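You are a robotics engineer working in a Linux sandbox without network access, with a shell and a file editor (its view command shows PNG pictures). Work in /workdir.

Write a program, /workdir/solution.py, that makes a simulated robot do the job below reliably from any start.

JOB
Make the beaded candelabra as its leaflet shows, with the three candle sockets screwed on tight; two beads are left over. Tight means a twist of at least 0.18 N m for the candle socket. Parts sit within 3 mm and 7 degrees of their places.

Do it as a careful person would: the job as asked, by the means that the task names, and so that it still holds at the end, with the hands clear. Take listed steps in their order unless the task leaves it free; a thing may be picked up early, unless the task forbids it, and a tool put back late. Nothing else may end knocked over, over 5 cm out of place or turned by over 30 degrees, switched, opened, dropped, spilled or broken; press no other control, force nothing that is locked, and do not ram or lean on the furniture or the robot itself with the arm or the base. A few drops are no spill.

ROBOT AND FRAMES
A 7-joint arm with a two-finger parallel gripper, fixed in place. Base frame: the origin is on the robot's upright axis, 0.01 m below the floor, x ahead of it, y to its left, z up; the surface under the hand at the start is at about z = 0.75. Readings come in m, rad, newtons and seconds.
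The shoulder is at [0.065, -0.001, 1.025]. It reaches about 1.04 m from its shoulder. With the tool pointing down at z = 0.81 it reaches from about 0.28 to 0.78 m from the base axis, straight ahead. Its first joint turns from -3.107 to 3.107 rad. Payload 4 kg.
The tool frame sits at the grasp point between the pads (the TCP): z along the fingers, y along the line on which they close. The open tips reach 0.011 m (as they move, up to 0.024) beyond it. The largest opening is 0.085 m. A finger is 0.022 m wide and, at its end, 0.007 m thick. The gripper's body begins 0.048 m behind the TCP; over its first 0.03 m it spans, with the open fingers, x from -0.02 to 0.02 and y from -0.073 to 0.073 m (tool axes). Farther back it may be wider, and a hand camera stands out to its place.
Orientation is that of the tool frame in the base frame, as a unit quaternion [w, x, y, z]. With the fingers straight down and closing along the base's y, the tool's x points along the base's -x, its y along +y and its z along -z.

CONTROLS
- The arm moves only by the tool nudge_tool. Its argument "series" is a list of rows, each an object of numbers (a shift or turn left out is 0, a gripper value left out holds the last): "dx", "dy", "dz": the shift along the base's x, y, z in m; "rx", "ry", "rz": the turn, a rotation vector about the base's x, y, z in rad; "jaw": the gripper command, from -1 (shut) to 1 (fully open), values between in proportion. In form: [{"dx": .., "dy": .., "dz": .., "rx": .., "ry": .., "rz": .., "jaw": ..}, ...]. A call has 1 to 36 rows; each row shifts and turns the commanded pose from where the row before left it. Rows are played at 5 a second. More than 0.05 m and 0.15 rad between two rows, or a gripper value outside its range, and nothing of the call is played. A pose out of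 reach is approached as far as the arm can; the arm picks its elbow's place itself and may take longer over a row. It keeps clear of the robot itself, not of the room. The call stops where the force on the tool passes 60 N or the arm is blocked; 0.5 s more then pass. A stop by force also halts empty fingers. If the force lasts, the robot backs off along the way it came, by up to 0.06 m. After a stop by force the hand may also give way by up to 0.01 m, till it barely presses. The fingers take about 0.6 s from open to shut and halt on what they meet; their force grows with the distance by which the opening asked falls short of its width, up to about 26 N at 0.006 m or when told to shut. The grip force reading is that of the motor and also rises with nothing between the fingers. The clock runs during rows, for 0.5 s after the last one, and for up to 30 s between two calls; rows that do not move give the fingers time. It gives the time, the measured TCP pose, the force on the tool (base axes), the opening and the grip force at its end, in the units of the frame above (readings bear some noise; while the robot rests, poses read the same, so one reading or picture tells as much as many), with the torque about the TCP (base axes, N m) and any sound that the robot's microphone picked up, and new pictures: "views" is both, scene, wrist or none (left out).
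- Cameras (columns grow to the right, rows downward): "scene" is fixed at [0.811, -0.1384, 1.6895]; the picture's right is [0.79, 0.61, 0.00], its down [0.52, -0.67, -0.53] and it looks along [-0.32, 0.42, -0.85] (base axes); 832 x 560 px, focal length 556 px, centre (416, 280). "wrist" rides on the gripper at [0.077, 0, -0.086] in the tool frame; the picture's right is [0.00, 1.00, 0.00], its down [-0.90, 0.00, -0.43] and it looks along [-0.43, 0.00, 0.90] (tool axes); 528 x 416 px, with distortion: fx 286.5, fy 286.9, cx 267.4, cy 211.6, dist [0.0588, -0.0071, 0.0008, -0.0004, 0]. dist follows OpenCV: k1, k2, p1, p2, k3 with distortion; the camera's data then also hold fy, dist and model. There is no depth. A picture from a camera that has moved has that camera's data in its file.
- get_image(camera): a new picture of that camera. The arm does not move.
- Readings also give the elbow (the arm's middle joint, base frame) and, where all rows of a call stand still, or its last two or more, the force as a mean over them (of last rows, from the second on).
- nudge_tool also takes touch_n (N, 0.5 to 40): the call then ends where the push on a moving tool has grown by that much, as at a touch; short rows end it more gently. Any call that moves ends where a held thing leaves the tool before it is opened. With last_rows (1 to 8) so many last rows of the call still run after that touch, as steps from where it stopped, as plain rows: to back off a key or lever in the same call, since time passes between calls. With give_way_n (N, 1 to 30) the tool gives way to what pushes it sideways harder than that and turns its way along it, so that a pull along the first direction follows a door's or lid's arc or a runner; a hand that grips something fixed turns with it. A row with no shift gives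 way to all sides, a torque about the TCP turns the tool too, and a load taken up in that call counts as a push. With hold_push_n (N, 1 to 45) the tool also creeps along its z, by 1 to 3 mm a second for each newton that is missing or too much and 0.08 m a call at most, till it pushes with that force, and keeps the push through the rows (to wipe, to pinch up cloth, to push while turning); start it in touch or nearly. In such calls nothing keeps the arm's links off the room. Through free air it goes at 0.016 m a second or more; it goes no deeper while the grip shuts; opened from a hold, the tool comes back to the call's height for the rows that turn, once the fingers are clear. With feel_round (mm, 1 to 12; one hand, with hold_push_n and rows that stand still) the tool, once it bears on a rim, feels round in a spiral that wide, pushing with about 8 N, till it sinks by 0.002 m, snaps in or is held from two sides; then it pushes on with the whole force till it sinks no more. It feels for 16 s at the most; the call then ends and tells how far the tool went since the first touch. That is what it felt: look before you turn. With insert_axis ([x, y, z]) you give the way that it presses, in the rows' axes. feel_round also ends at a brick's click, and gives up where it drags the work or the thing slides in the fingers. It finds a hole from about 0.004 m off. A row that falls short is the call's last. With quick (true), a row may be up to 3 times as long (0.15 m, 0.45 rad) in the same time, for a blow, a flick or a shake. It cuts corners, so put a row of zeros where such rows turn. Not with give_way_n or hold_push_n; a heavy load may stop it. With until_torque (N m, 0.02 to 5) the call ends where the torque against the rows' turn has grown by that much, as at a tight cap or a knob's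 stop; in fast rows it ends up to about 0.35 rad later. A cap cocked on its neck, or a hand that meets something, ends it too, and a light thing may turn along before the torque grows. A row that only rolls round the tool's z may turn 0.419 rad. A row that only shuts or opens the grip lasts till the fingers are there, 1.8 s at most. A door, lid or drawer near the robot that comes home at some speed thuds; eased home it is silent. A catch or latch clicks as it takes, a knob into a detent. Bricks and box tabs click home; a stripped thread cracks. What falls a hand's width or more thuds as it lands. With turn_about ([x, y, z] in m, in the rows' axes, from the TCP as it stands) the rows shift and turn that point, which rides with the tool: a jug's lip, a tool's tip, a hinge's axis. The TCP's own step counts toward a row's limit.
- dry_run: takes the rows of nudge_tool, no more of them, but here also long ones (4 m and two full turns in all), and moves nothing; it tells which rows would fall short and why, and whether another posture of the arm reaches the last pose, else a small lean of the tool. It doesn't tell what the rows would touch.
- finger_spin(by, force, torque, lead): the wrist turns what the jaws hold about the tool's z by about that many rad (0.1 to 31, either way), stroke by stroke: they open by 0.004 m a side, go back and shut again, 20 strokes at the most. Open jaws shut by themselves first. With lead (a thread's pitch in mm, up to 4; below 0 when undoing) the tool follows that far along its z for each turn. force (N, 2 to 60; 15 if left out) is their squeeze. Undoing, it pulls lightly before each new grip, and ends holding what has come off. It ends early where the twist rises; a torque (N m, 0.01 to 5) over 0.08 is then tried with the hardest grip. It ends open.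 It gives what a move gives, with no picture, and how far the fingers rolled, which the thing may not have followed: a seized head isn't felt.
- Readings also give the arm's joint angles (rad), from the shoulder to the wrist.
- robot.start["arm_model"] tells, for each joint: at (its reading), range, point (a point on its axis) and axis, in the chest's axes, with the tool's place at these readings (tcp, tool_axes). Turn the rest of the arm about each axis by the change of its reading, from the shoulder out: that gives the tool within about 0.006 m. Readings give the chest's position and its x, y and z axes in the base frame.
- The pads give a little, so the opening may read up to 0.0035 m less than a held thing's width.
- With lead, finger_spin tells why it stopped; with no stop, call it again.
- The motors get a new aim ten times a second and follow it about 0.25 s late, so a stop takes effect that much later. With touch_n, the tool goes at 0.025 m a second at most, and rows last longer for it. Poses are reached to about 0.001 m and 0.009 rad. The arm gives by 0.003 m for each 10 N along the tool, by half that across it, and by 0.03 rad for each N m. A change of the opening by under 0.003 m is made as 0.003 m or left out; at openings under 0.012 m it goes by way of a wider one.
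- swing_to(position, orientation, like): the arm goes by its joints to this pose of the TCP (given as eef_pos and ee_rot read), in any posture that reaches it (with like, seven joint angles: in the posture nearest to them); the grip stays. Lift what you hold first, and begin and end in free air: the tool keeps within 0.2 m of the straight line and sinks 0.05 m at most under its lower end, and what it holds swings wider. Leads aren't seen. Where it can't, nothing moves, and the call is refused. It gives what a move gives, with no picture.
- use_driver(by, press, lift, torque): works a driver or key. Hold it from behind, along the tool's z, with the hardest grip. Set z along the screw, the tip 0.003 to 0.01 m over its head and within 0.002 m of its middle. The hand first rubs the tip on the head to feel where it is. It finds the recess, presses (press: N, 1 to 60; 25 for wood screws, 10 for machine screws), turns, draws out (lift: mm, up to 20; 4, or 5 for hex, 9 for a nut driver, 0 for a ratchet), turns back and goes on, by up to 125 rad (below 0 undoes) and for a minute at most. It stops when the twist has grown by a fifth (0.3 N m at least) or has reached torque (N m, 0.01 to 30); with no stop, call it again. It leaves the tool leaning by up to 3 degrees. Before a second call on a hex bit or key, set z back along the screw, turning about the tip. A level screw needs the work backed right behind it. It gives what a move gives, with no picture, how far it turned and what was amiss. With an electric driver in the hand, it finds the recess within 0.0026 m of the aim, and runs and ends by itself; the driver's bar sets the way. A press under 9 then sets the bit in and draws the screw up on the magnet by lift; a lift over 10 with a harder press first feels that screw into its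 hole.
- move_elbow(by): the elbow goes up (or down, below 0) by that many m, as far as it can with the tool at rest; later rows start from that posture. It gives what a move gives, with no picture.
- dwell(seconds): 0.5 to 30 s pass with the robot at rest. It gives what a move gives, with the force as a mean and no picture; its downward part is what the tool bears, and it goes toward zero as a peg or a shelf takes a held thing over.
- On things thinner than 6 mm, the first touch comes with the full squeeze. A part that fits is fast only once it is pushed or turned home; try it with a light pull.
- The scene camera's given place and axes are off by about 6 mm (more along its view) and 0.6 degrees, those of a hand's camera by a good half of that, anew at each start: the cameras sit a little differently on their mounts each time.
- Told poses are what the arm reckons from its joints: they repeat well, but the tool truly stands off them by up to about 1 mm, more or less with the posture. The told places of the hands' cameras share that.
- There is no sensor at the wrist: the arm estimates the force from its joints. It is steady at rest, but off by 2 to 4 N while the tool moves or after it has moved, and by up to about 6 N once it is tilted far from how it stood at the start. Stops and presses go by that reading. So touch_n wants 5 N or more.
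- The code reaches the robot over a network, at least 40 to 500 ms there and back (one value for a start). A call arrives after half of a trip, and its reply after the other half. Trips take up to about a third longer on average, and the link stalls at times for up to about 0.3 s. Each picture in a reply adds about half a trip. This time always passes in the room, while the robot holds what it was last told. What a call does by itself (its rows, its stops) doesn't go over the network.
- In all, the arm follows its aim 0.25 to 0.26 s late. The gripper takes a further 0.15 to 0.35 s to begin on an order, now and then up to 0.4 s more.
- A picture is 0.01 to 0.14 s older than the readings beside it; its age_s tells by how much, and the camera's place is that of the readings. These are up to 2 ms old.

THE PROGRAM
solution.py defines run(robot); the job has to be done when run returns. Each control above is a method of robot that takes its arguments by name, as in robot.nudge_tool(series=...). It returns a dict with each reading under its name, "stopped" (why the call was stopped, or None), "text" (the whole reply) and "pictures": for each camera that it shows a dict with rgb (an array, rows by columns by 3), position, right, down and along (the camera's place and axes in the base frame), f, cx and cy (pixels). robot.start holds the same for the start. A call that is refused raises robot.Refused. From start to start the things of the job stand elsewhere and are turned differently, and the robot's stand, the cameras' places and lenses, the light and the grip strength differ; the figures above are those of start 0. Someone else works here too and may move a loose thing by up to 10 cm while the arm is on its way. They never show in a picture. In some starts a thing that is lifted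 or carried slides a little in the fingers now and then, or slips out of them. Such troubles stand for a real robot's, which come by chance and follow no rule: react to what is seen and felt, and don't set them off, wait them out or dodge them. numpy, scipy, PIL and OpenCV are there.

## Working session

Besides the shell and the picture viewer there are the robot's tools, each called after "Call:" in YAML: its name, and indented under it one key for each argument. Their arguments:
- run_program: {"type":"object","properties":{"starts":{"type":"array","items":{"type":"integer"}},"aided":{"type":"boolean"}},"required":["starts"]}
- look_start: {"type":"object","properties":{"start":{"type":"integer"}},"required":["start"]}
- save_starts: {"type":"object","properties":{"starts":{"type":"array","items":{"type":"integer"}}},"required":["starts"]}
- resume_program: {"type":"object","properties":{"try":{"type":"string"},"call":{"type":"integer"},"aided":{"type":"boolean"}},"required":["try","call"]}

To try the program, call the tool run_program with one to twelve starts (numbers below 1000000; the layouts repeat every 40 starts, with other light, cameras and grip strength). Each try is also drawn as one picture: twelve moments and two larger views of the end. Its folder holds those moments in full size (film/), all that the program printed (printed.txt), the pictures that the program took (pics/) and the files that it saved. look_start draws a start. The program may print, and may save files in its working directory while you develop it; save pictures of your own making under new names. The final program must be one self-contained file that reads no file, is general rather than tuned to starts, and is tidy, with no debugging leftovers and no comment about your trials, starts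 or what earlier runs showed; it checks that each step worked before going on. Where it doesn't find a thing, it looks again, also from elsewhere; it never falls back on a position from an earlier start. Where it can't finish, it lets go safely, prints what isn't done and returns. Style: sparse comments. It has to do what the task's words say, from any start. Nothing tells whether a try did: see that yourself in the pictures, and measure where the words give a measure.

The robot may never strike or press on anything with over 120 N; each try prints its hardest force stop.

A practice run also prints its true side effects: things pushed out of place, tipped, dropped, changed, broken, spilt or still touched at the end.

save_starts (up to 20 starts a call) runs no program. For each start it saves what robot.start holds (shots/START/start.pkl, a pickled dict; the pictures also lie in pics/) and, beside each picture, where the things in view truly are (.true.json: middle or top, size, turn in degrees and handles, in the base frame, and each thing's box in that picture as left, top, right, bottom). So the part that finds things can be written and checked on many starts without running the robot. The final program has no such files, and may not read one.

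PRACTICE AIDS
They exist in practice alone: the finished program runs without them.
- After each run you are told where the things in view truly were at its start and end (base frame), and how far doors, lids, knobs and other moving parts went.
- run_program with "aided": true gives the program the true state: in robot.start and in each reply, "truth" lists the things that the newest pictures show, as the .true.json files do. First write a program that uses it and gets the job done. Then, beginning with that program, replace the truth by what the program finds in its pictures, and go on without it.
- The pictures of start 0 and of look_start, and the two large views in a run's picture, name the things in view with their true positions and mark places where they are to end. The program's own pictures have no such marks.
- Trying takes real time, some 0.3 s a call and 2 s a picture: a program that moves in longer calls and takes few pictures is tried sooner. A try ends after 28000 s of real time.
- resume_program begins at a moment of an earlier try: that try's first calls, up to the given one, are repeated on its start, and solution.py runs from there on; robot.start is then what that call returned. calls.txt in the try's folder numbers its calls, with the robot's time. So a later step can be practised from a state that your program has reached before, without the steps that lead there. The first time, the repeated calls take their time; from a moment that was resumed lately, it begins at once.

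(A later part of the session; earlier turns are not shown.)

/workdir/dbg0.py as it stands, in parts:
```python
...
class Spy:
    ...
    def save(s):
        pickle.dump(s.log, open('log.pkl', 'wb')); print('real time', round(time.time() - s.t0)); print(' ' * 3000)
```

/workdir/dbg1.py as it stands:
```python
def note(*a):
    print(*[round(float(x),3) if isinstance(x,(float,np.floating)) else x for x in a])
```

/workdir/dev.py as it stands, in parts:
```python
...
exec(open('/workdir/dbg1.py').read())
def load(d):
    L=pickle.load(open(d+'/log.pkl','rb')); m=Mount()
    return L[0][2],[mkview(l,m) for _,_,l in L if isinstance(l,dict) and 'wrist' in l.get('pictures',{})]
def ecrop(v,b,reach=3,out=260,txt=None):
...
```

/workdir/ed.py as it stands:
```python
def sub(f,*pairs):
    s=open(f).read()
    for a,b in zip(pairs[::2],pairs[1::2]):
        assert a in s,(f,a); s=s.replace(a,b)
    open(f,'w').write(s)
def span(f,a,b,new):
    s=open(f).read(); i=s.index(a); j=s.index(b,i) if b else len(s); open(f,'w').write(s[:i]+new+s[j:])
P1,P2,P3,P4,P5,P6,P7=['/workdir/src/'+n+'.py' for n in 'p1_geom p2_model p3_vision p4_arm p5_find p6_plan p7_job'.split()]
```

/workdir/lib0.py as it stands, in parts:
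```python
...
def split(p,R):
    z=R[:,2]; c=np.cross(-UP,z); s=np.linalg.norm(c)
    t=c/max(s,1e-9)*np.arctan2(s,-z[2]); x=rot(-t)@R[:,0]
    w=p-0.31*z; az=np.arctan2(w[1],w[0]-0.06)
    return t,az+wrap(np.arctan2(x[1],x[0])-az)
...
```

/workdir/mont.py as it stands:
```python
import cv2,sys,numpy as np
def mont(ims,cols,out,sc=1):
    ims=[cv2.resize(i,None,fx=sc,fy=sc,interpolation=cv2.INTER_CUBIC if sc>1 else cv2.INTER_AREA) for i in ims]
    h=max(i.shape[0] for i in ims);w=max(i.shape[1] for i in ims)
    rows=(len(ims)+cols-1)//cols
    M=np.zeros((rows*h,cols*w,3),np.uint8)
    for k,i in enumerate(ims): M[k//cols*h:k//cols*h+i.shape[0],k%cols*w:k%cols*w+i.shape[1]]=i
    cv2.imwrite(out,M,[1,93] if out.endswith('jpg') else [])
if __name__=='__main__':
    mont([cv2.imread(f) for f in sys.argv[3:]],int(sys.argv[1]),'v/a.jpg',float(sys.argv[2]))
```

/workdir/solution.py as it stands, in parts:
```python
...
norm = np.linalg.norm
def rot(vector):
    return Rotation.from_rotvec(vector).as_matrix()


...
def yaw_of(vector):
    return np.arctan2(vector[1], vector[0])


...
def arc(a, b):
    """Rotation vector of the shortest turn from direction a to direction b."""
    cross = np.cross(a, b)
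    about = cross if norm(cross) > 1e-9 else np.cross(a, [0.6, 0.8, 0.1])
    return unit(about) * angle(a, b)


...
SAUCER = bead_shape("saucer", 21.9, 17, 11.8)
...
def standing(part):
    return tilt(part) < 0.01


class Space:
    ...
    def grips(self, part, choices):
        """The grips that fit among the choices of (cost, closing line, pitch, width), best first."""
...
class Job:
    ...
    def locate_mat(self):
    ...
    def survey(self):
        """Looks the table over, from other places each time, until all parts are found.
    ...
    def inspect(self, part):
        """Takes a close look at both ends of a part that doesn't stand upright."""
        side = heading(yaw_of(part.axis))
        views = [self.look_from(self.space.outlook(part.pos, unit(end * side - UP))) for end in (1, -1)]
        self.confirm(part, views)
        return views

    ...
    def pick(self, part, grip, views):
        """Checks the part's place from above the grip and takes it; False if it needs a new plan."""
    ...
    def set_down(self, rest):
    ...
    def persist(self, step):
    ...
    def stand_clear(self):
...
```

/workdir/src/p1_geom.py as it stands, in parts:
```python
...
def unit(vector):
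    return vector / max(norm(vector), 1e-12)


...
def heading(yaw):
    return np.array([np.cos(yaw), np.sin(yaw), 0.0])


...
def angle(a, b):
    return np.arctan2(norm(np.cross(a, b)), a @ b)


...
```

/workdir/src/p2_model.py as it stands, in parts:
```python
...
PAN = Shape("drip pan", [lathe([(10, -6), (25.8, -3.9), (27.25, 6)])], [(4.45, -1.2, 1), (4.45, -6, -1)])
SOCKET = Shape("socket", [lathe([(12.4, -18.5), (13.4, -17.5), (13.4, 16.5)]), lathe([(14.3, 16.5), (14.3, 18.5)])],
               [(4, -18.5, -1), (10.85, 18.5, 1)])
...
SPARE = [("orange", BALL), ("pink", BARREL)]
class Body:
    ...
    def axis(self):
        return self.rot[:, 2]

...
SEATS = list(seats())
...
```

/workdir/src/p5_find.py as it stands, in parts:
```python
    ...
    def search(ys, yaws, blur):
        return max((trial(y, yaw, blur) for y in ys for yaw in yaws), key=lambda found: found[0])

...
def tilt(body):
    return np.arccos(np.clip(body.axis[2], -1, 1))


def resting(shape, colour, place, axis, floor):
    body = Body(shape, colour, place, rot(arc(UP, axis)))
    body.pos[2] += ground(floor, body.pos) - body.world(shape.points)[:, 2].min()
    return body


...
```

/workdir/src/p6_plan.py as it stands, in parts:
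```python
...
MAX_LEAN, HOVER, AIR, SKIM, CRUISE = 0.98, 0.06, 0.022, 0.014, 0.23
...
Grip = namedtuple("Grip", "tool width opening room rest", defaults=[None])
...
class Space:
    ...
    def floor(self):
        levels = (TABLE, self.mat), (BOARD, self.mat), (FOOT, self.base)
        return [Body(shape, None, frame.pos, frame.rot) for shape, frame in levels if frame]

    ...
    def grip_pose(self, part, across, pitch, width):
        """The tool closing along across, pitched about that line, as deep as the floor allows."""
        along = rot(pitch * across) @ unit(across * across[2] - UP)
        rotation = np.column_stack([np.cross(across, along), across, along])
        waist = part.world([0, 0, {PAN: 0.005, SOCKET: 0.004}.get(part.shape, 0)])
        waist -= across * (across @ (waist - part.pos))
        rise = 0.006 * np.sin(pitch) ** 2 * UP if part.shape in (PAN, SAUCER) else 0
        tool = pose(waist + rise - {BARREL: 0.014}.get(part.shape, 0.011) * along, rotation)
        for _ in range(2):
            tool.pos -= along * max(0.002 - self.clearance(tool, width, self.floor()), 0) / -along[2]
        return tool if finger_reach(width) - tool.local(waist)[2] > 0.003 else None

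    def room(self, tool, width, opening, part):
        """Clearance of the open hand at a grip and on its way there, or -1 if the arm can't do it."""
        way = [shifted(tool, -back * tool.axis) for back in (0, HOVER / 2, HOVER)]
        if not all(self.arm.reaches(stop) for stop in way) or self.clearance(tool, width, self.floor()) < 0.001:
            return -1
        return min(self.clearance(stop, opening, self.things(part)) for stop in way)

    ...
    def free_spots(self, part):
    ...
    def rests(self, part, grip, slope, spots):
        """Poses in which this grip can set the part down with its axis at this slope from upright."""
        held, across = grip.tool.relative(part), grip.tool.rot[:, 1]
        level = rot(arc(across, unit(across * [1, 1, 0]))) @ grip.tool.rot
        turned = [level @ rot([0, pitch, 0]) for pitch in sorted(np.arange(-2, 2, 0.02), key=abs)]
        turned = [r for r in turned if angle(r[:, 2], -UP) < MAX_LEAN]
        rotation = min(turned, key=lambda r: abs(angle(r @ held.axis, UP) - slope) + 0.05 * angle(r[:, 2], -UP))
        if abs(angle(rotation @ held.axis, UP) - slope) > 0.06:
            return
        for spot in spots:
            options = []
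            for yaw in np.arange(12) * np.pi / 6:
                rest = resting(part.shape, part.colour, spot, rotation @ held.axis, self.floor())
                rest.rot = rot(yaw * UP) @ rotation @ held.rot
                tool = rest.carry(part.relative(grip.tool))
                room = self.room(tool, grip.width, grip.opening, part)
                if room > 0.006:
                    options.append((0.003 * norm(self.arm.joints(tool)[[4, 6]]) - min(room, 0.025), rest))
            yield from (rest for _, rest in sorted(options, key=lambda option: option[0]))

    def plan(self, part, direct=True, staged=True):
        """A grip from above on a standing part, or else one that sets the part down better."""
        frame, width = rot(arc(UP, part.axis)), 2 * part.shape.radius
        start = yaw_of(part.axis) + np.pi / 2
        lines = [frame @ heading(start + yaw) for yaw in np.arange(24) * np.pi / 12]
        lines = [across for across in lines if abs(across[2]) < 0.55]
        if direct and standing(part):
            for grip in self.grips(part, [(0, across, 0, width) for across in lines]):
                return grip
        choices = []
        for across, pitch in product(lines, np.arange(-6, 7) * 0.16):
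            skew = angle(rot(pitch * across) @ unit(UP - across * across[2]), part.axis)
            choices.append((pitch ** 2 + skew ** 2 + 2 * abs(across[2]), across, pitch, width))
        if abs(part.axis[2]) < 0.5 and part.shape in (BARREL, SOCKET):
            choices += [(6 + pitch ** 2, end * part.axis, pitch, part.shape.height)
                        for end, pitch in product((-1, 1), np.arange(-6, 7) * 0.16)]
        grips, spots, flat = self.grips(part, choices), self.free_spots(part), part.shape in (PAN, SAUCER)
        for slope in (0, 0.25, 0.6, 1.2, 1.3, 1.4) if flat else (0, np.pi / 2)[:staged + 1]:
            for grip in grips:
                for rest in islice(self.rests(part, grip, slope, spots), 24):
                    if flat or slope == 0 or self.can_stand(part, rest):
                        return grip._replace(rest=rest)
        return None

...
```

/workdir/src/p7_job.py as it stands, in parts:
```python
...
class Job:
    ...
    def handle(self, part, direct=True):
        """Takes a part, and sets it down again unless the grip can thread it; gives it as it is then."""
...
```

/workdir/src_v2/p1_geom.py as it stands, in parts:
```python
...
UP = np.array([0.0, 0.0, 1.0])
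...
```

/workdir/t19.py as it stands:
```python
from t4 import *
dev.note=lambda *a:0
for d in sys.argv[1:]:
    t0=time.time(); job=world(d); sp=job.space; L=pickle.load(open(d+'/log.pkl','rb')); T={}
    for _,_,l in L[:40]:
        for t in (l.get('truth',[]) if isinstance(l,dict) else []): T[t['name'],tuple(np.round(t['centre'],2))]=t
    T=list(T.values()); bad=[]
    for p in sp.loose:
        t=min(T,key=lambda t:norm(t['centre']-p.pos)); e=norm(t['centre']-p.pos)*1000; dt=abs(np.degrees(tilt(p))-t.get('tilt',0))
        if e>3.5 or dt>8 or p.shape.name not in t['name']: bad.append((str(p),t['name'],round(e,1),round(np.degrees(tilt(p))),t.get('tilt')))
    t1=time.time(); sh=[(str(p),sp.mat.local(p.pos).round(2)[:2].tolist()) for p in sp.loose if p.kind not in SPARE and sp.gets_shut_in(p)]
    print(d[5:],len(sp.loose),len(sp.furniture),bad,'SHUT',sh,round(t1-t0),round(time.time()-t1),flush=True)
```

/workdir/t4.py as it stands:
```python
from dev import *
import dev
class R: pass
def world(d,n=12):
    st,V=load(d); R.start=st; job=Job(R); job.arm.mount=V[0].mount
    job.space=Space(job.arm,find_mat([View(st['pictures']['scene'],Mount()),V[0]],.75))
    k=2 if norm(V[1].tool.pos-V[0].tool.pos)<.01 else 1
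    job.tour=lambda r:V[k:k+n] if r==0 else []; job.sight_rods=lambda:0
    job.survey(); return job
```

```bash
cd /workdir; cat /tmp/bash_jobs.1000/f246c9c5cb6a/stdout /tmp/bash_jobs.1000/f246c9c5cb6a/stderr; free -m; ps aux --sort=-rss | head -4 | cut -c1-150; ls -la runs/014_start{1,10,30}/log.pkl
```

```text
Python 3.13.15
014_start0 19 2 [('gold socket', 'drip pan', 100.2, 89, 0), ('orange ball', 'teal saucer bead', 73.3, 0, 0), ('pink barrel', 'cream barrel bead', 92.3, 0, 0)] SHUT [('gold drip pan', [0.06, 0.14])] 10 10
               total        used        free      shared  buff/cache   available
Mem:            3984        1408        2659          13          82        2576
Swap:              0           0           0
USER       PID %CPU %MEM    VSZ   RSS TTY      STAT START   TIME COMMAND
root         1  0.3  0.3  66104 13896 ?        S<Ll Jan03   1:10 /process_api --firecracker-init --addr 0.0.0.0:2024 --max-ws-buffer-size 32768 --bloc
-rw-r--r-- 1 agent agent 160053023 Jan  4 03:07 runs/014_start1/log.pkl
-rw-r--r-- 1 agent agent 241925376 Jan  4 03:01 runs/014_start10/log.pkl
-rw-r--r-- 1 agent agent  97816071 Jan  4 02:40 runs/014_start30/log.pkl
```

```bash
cd /workdir; kill -- -$(cat /tmp/bash_jobs.1000/f246c9c5cb6a/pid); python - <<'E'
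from ed import *
sub('dev.py',"def load(d):\n    L=pickle.load(open(d+'/log.pkl','rb'));","def load(d):\n    global L\n    L=pickle.load(open(d+'/log.pkl','rb'))[:60];")
sub('t19.py',"L=pickle.load(open(d+'/log.pkl','rb'))","L=dev.L","if e>3.5 or dt>8 or p.shape.name not in t['name']:","if e<30 and (e>3.5 or dt>8 or p.shape.name not in t['name']):")
E
export OMP_NUM_THREADS=1 OPENBLAS_NUM_THREADS=1; python t19.py runs/014_start{1,10,14,26} runs/013_start{16,29} & python t19.py runs/014_start{30,31,34,5,9} runs/011_start{2,32}; wait
```

```text
014_start1 19 2 [('gold drip pan', 'drip pan', 1.5, 13, 0)] SHUT [] 9 14
014_start30 19 2 [] SHUT [('gold socket', [0.13, 0.14])] 9 16
014_start10 19 2 [] SHUT [] 11 9
014_start31 19 2 [('gold drip pan', 'drip pan', 0.7, 12, 0)] SHUT [] 10 8
014_start34 19 2 [] SHUT [] 8 3
014_start14 19 2 [] SHUT [('gold socket', [0.01, -0.11])] 10 15
014_start5 19 2 [] SHUT [('gold drip pan', [0.12, 0.14])] 9 16
014_start26 19 2 [] SHUT [('gold socket', [0.08, 0.14])] 9 6
014_start9 19 2 [] SHUT [] 10 9
013_start16 19 2 [] SHUT [] 11 14
011_start2 19 2 [] SHUT [] 10 7
013_start29 19 2 [('gold drip pan', 'drip pan', 0.8, 12, 0)] SHUT [] 10 7
011_start32 19 2 [('gold drip pan', 'drip pan', 2.1, 12, 0)] SHUT [('gold socket', [0.02, 0.15])] 10 8
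```

```bash
cd /workdir; cat > t20.py <<'E'
from t4 import *
dev.note=lambda *a:0
job=world(sys.argv[1]); sp=job.space; sp.threaded=SEATS[:13]; keep=[p for p in sp.loose if p.kind in SPARE]
for sh,ax in ((PAN,-UP),(SOCKET,-UP)):
  for xy in ((.15,-.08),(0,-.05),(.25,.05),(-.2,-.05),(.15,.12),(.04,.045)):
    p=resting(sh,'gold',sp.mat.world([*xy,0]),unit(ax+[1e-3,0,0]),sp.floor()); sp.loose=keep+[p]; t=time.time(); g=sp.plan(p)
    print(p,xy,g and ('lean %.2f room %.3f rest %.2f'%(angle(g.tool.axis,-UP),g.room,tilt(g.rest))),round(time.time()-t),flush=True)
E
export OMP_NUM_THREADS=1 OPENBLAS_NUM_THREADS=1; python t20.py runs/014_start5 > v/1.txt & python t20.py runs/014_start34; wait; cat v/1.txt
```

```text
gold drip pan (0.15, -0.08) None 0
gold drip pan (0, -0.05) None 0
gold drip pan (0.25, 0.05) None 0
gold drip pan (-0.2, -0.05) None 0
gold drip pan (0.15, 0.12) None 0
gold drip pan (0.04, 0.045) None 0
gold socket (0.15, -0.08) lean 0.96 room 0.050 rest 1.56 3
gold socket (0, -0.05) lean 0.80 room 0.016 rest 1.56 4
gold socket (0.25, 0.05) lean 0.96 room 0.021 rest 1.58 3
gold socket (-0.2, -0.05) lean 0.80 room 0.004 rest 1.56 3
gold socket (0.15, 0.12) lean 0.96 room 0.026 rest 1.56 5
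gold socket (0.04, 0.045) None 3
gold drip pan (0.15, -0.08) None 0
gold drip pan (0, -0.05) None 0
gold drip pan (0.25, 0.05) None 0
gold drip pan (-0.2, -0.05) None 0
gold drip pan (0.15, 0.12) None 0
gold drip pan (0.04, 0.045) None 0
gold socket (0.15, -0.08) lean 0.96 room 0.050 rest 1.56 3
gold socket (0, -0.05) lean 0.96 room 0.022 rest 1.56 4
gold socket (0.25, 0.05) lean 0.96 room 0.050 rest 1.56 2
gold socket (-0.2, -0.05) lean 0.96 room 0.005 rest 1.56 3
gold socket (0.15, 0.12) lean 0.80 room 0.012 rest 1.56 2
gold socket (0.04, 0.045) None 2
```

```bash
cd /workdir; python - <<'E'
from ed import *
sub(P6,"waist = part.world([0, 0, {PAN: 0.005, SOCKET: 0.004}.get(part.shape, 0)])","waist = part.world([0, 0, {PAN: 0.005 if part.axis[2] > 0 else -0.002, SOCKET: 0.004}.get(part.shape, 0)])")
sub('t20.py',"((PAN,-UP),(SOCKET,-UP))","((PAN,-UP),)")
E
cat > t21.py <<'E'
import sys,re,glob
for d in sorted(sum((glob.glob(a) for a in sys.argv[1:]),[])):
    T=open(d+'/printed.txt').read().split('\n'); cal=[l for l in T if l.startswith('calibrated')]
    if not cal: continue
    b=[float(x) for x in cal[0].split('[')[-1].strip(' ]').split()]
    for i,l in enumerate(T):
        if l.startswith('====='): step=l[6:]
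        if l.startswith('Trying') and 'left the tool' in l:
            p=eval(re.search(r'p=(\[.*?\])',T[i-1])[1]); print(d[5:],step,T[i-1].split()[2],l[25:32],'h %.2f dist to base %.2f'%(p[2]-b[2],((p[0]-b[0])**2+(p[1]-b[1])**2)**.5))
E
python t21.py 'runs/01[134]*'; export OMP_NUM_THREADS=1 OPENBLAS_NUM_THREADS=1; python t20.py runs/014_start5 > v/1.txt & python t20.py runs/014_start34; wait; cat v/1.txt
```

```text
014_start1 0 teal saucer 24 row 6:  h 0.06 dist to base 0.24
014_start10 2 pink ball 35 row 28: h 0.10 dist to base 0.08
014_start10 1 cream ball 27 row 13: h 0.07 dist to base 0.10
014_start10 2 gold socket 26 row 9:  h 0.05 dist to base 0.24
014_start14 2 gold socket 16 row 12: h 0.05 dist to base 0.18
014_start9 1 cream saucer 22 row 5:  h 0.05 dist to base 0.27
gold drip pan (0.15, -0.08) None 4
gold drip pan (0, -0.05) None 2
gold drip pan (0.25, 0.05) None 4
gold drip pan (-0.2, -0.05) None 2
gold drip pan (0.15, 0.12) None 4
gold drip pan (0.04, 0.045) None 1
gold drip pan (0.15, -0.08) None 4
gold drip pan (0, -0.05) None 3
gold drip pan (0.25, 0.05) None 1
gold drip pan (-0.2, -0.05) None 3
gold drip pan (0.15, 0.12) None 1
gold drip pan (0.04, 0.045) None 1
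```

```bash
cd /workdir; cat > t22.py <<'E'
from t4 import *
dev.note=lambda *a:0
job=world(sys.argv[1]); sp=job.space; sp.threaded=SEATS[:13]; keep=[p for p in sp.loose if p.kind in SPARE]
p=resting(PAN,'gold',sp.mat.world([.2,-.05,0]),unit(-UP+[1e-3,0,0]),sp.floor()); sp.loose=keep+[p]; spots=sp.free_spots(p)
for yaw in np.arange(12)*np.pi/6:
    row=''
    for pitch in (-.96,-.88,-.8,-.72,.64,.72,.8,.88,.96):
        t=sp.grip_pose(p,heading(yaw),pitch,.0545)
        if t is None: row+='     x      '; continue
        r=sp.room(t,.0545,.07,p); g=Grip(t,.0545,.07,r)
        s=next((s for s in (1.2,1.3,1.4,1.5,1.6,1.7) if next(sp.rests(p,g,s,spots),None)),0) if r>0 else 0
        row+='%5.0f/%-4.1f  '%(r*1000,s)
    print('%.2f'%yaw,row)
E
python t22.py runs/014_start34
```

```text
0.00      x           x           x           x           x           x           x           x           x      
0.52      x           x           x           x           x           x           x           x           x      
1.05      x           x           x           x           x           x           x           x           x      
1.57      x           x           x           x           x           x           x           x           x      
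2.09      x           x           x           x           x           x           x           x           x      
2.62      x           x           x           x           x           x           x           x           x      
3.14      x           x           x           x           x           x           x           x           x      
3.67      x           x           x           x           x           x           x           x           x      
4.19      x           x           x           x           x           x           x           x           x      
4.71      x           x           x           x           x           x           x           x           x      
5.24      x           x           x           x           x           x           x           x           x      
5.76      x           x           x           x           x           x           x           x           x      
```

```bash
cd /workdir; python - <<'E'
from ed import *
sub(P6,"{PAN: 0.005 if part.axis[2] > 0 else -0.002, SOCKET","{PAN: np.copysign(0.005, part.axis[2]), SOCKET")
E
python t22.py runs/014_start34 | head -7
```

```text
0.00      x           x      -1000/0.0   -1000/0.0      50/1.5      50/1.4   -1000/0.0   -1000/0.0   -1000/0.0   
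0.52      x           x      -1000/0.0   -1000/0.0   -1000/0.0   -1000/0.0   -1000/0.0   -1000/0.0   -1000/0.0   
1.05      x           x      -1000/0.0   -1000/0.0   -1000/0.0   -1000/0.0   -1000/0.0   -1000/0.0   -1000/0.0   
1.57      x      -1000/0.0   -1000/0.0   -1000/0.0      26/1.5      24/1.4   -1000/0.0   -1000/0.0   -1000/0.0   
2.09      x           x         50/1.4      50/1.5       4/1.5       3/1.4      -3/0.0      -9/0.0        x      
2.62      x           x         50/1.4      50/1.5     -13/0.0     -15/0.0     -15/0.0     -20/0.0        x      
3.14      x           x      -1000/0.0      50/1.5   -1000/0.0   -1000/0.0   -1000/0.0   -1000/0.0   -1000/0.0   
```

```bash
cd /workdir; python - <<'E'
from ed import *
sub(P6,"if angle(r[:, 2], -UP) < MAX_LEAN]","if angle(r[:, 2], -UP) < (1.35 if part.shape is PAN else MAX_LEAN)]","1.2, 1.3, 1.4)","1.2, 1.3)")
E
python t22.py runs/014_start34 | head -7;  export OMP_NUM_THREADS=1 OPENBLAS_NUM_THREADS=1; python t20.py runs/014_start5 > v/1.txt & python t20.py runs/014_start34; wait; cat v/1.txt
```

```text
0.00      x           x      -1000/0.0   -1000/0.0      50/1.5      50/1.5   -1000/0.0   -1000/0.0   -1000/0.0   
0.52      x           x      -1000/0.0   -1000/0.0   -1000/0.0   -1000/0.0   -1000/0.0   -1000/0.0   -1000/0.0   
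1.05      x           x      -1000/0.0   -1000/0.0   -1000/0.0   -1000/0.0   -1000/0.0   -1000/0.0   -1000/0.0   
1.57      x      -1000/0.0   -1000/0.0   -1000/0.0      26/1.5      24/1.5   -1000/0.0   -1000/0.0   -1000/0.0   
2.09      x           x         50/1.2      50/1.3       4/1.5       3/1.5      -3/0.0      -9/0.0        x      
2.62      x           x         50/1.2      50/1.3     -13/0.0     -15/0.0     -15/0.0     -20/0.0        x      
3.14      x           x      -1000/0.0      50/1.3   -1000/0.0   -1000/0.0   -1000/0.0   -1000/0.0   -1000/0.0   
gold drip pan (0.15, -0.08) lean 0.96 room 0.050 rest 1.20 6
gold drip pan (0, -0.05) lean 0.80 room 0.016 rest 1.20 4
gold drip pan (0.25, 0.05) lean 0.96 room 0.022 rest 1.20 7
gold drip pan (-0.2, -0.05) lean 0.80 room 0.016 rest 1.20 4
gold drip pan (0.15, 0.12) lean 0.96 room 0.010 rest 1.20 6
gold drip pan (0.04, 0.045) None 3
gold drip pan (0.15, -0.08) lean 0.96 room 0.050 rest 1.20 7
gold drip pan (0, -0.05) lean 0.96 room 0.015 rest 1.20 7
gold drip pan (0.25, 0.05) lean 0.96 room 0.050 rest 1.20 3
gold drip pan (-0.2, -0.05) lean 0.96 room 0.012 rest 1.20 5
gold drip pan (0.15, 0.12) lean 0.80 room 0.005 rest 1.20 2
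gold drip pan (0.04, 0.045) None 3
```

```bash
cd /workdir; cat > mk.py <<'E'
import sys,pickle,glob
keys=[tuple(pickle.load(open(f'shots/{s}/start.pkl','rb'))['eef_pos']) for s in sys.argv[3:]]
src=''.join(open(f).read() for f in sorted(glob.glob('src/p*.py'))+['dbg0.py','dbg1.py',sys.argv[2]])+f'\nSPECIAL={keys}\n'
for f in ('solution.py',f'sol{sys.argv[1]}.py'): open(f,'w').write(src)
import solution
E
cat > exp4.py <<'E'
main=run
def upset(job,part,slope):
    sp=job.space; views=[] if standing(part) else job.inspect(part)
    fr=rot(arc(UP,part.axis)); lines=[fr@heading(yaw_of(part.axis)+np.pi/2+y) for y in np.arange(12)*np.pi/6]
    for g in sp.grips(part,[(p*p,a,p,2*part.shape.radius) for a in lines if abs(a[2])<.1 for p in (-.96,-.8,-.64,.64,.8,.96)]):
        rest=next(sp.rests(part,g,slope,sp.free_spots(part)),None)
        if rest and job.pick(part,g._replace(rest=rest),views): print('STRESS upset',part); return job.set_down(rest)
    print('STRESS could not upset',part)
def stress(robot):
    job=Job(robot); job.locate_mat(); job.survey(); sp=job.space; job.slips=1
    near=lambda k:min((p for p in sp.loose if p.kind==k),key=lambda p:abs(norm(p.pos[:2])-.55))
    for k,s in ((SPARE[1],1.57),(SPARE[0],1.57),(('gold',PAN),2.1),(('gold',SOCKET),3.14),(('teal',SAUCER),1.57)): upset(job,near(k),s)
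    job.survey()
    def take(k):
        def f():
            if job.attempt: job.survey()
            p=max((p for p in sp.loose if p.kind==k),key=tilt); print('STRESS take',p,p.axis)
            for _ in range(8):
                p=job.handle(p)
                if job.held: job.set_down(job.origin); print('STRESS ok',p); return
        job.persist(f)
    for k in (('gold',PAN),('gold',SOCKET),('teal',SAUCER)): take(k)
    job.persist(job.restore_spares); print('STRESS restored'); job.survey(); job.stand_clear()
def run(r):
    robot=Spy(r)
    try: (stress if tuple(r.start['eef_pos']) in SPECIAL else main)(robot)
    except Exception as e:
        import traceback; print(traceback.format_exc())
    finally: robot.save()
E
python mk.py 015 exp4.py 2 32
```

```text
(no output)
```

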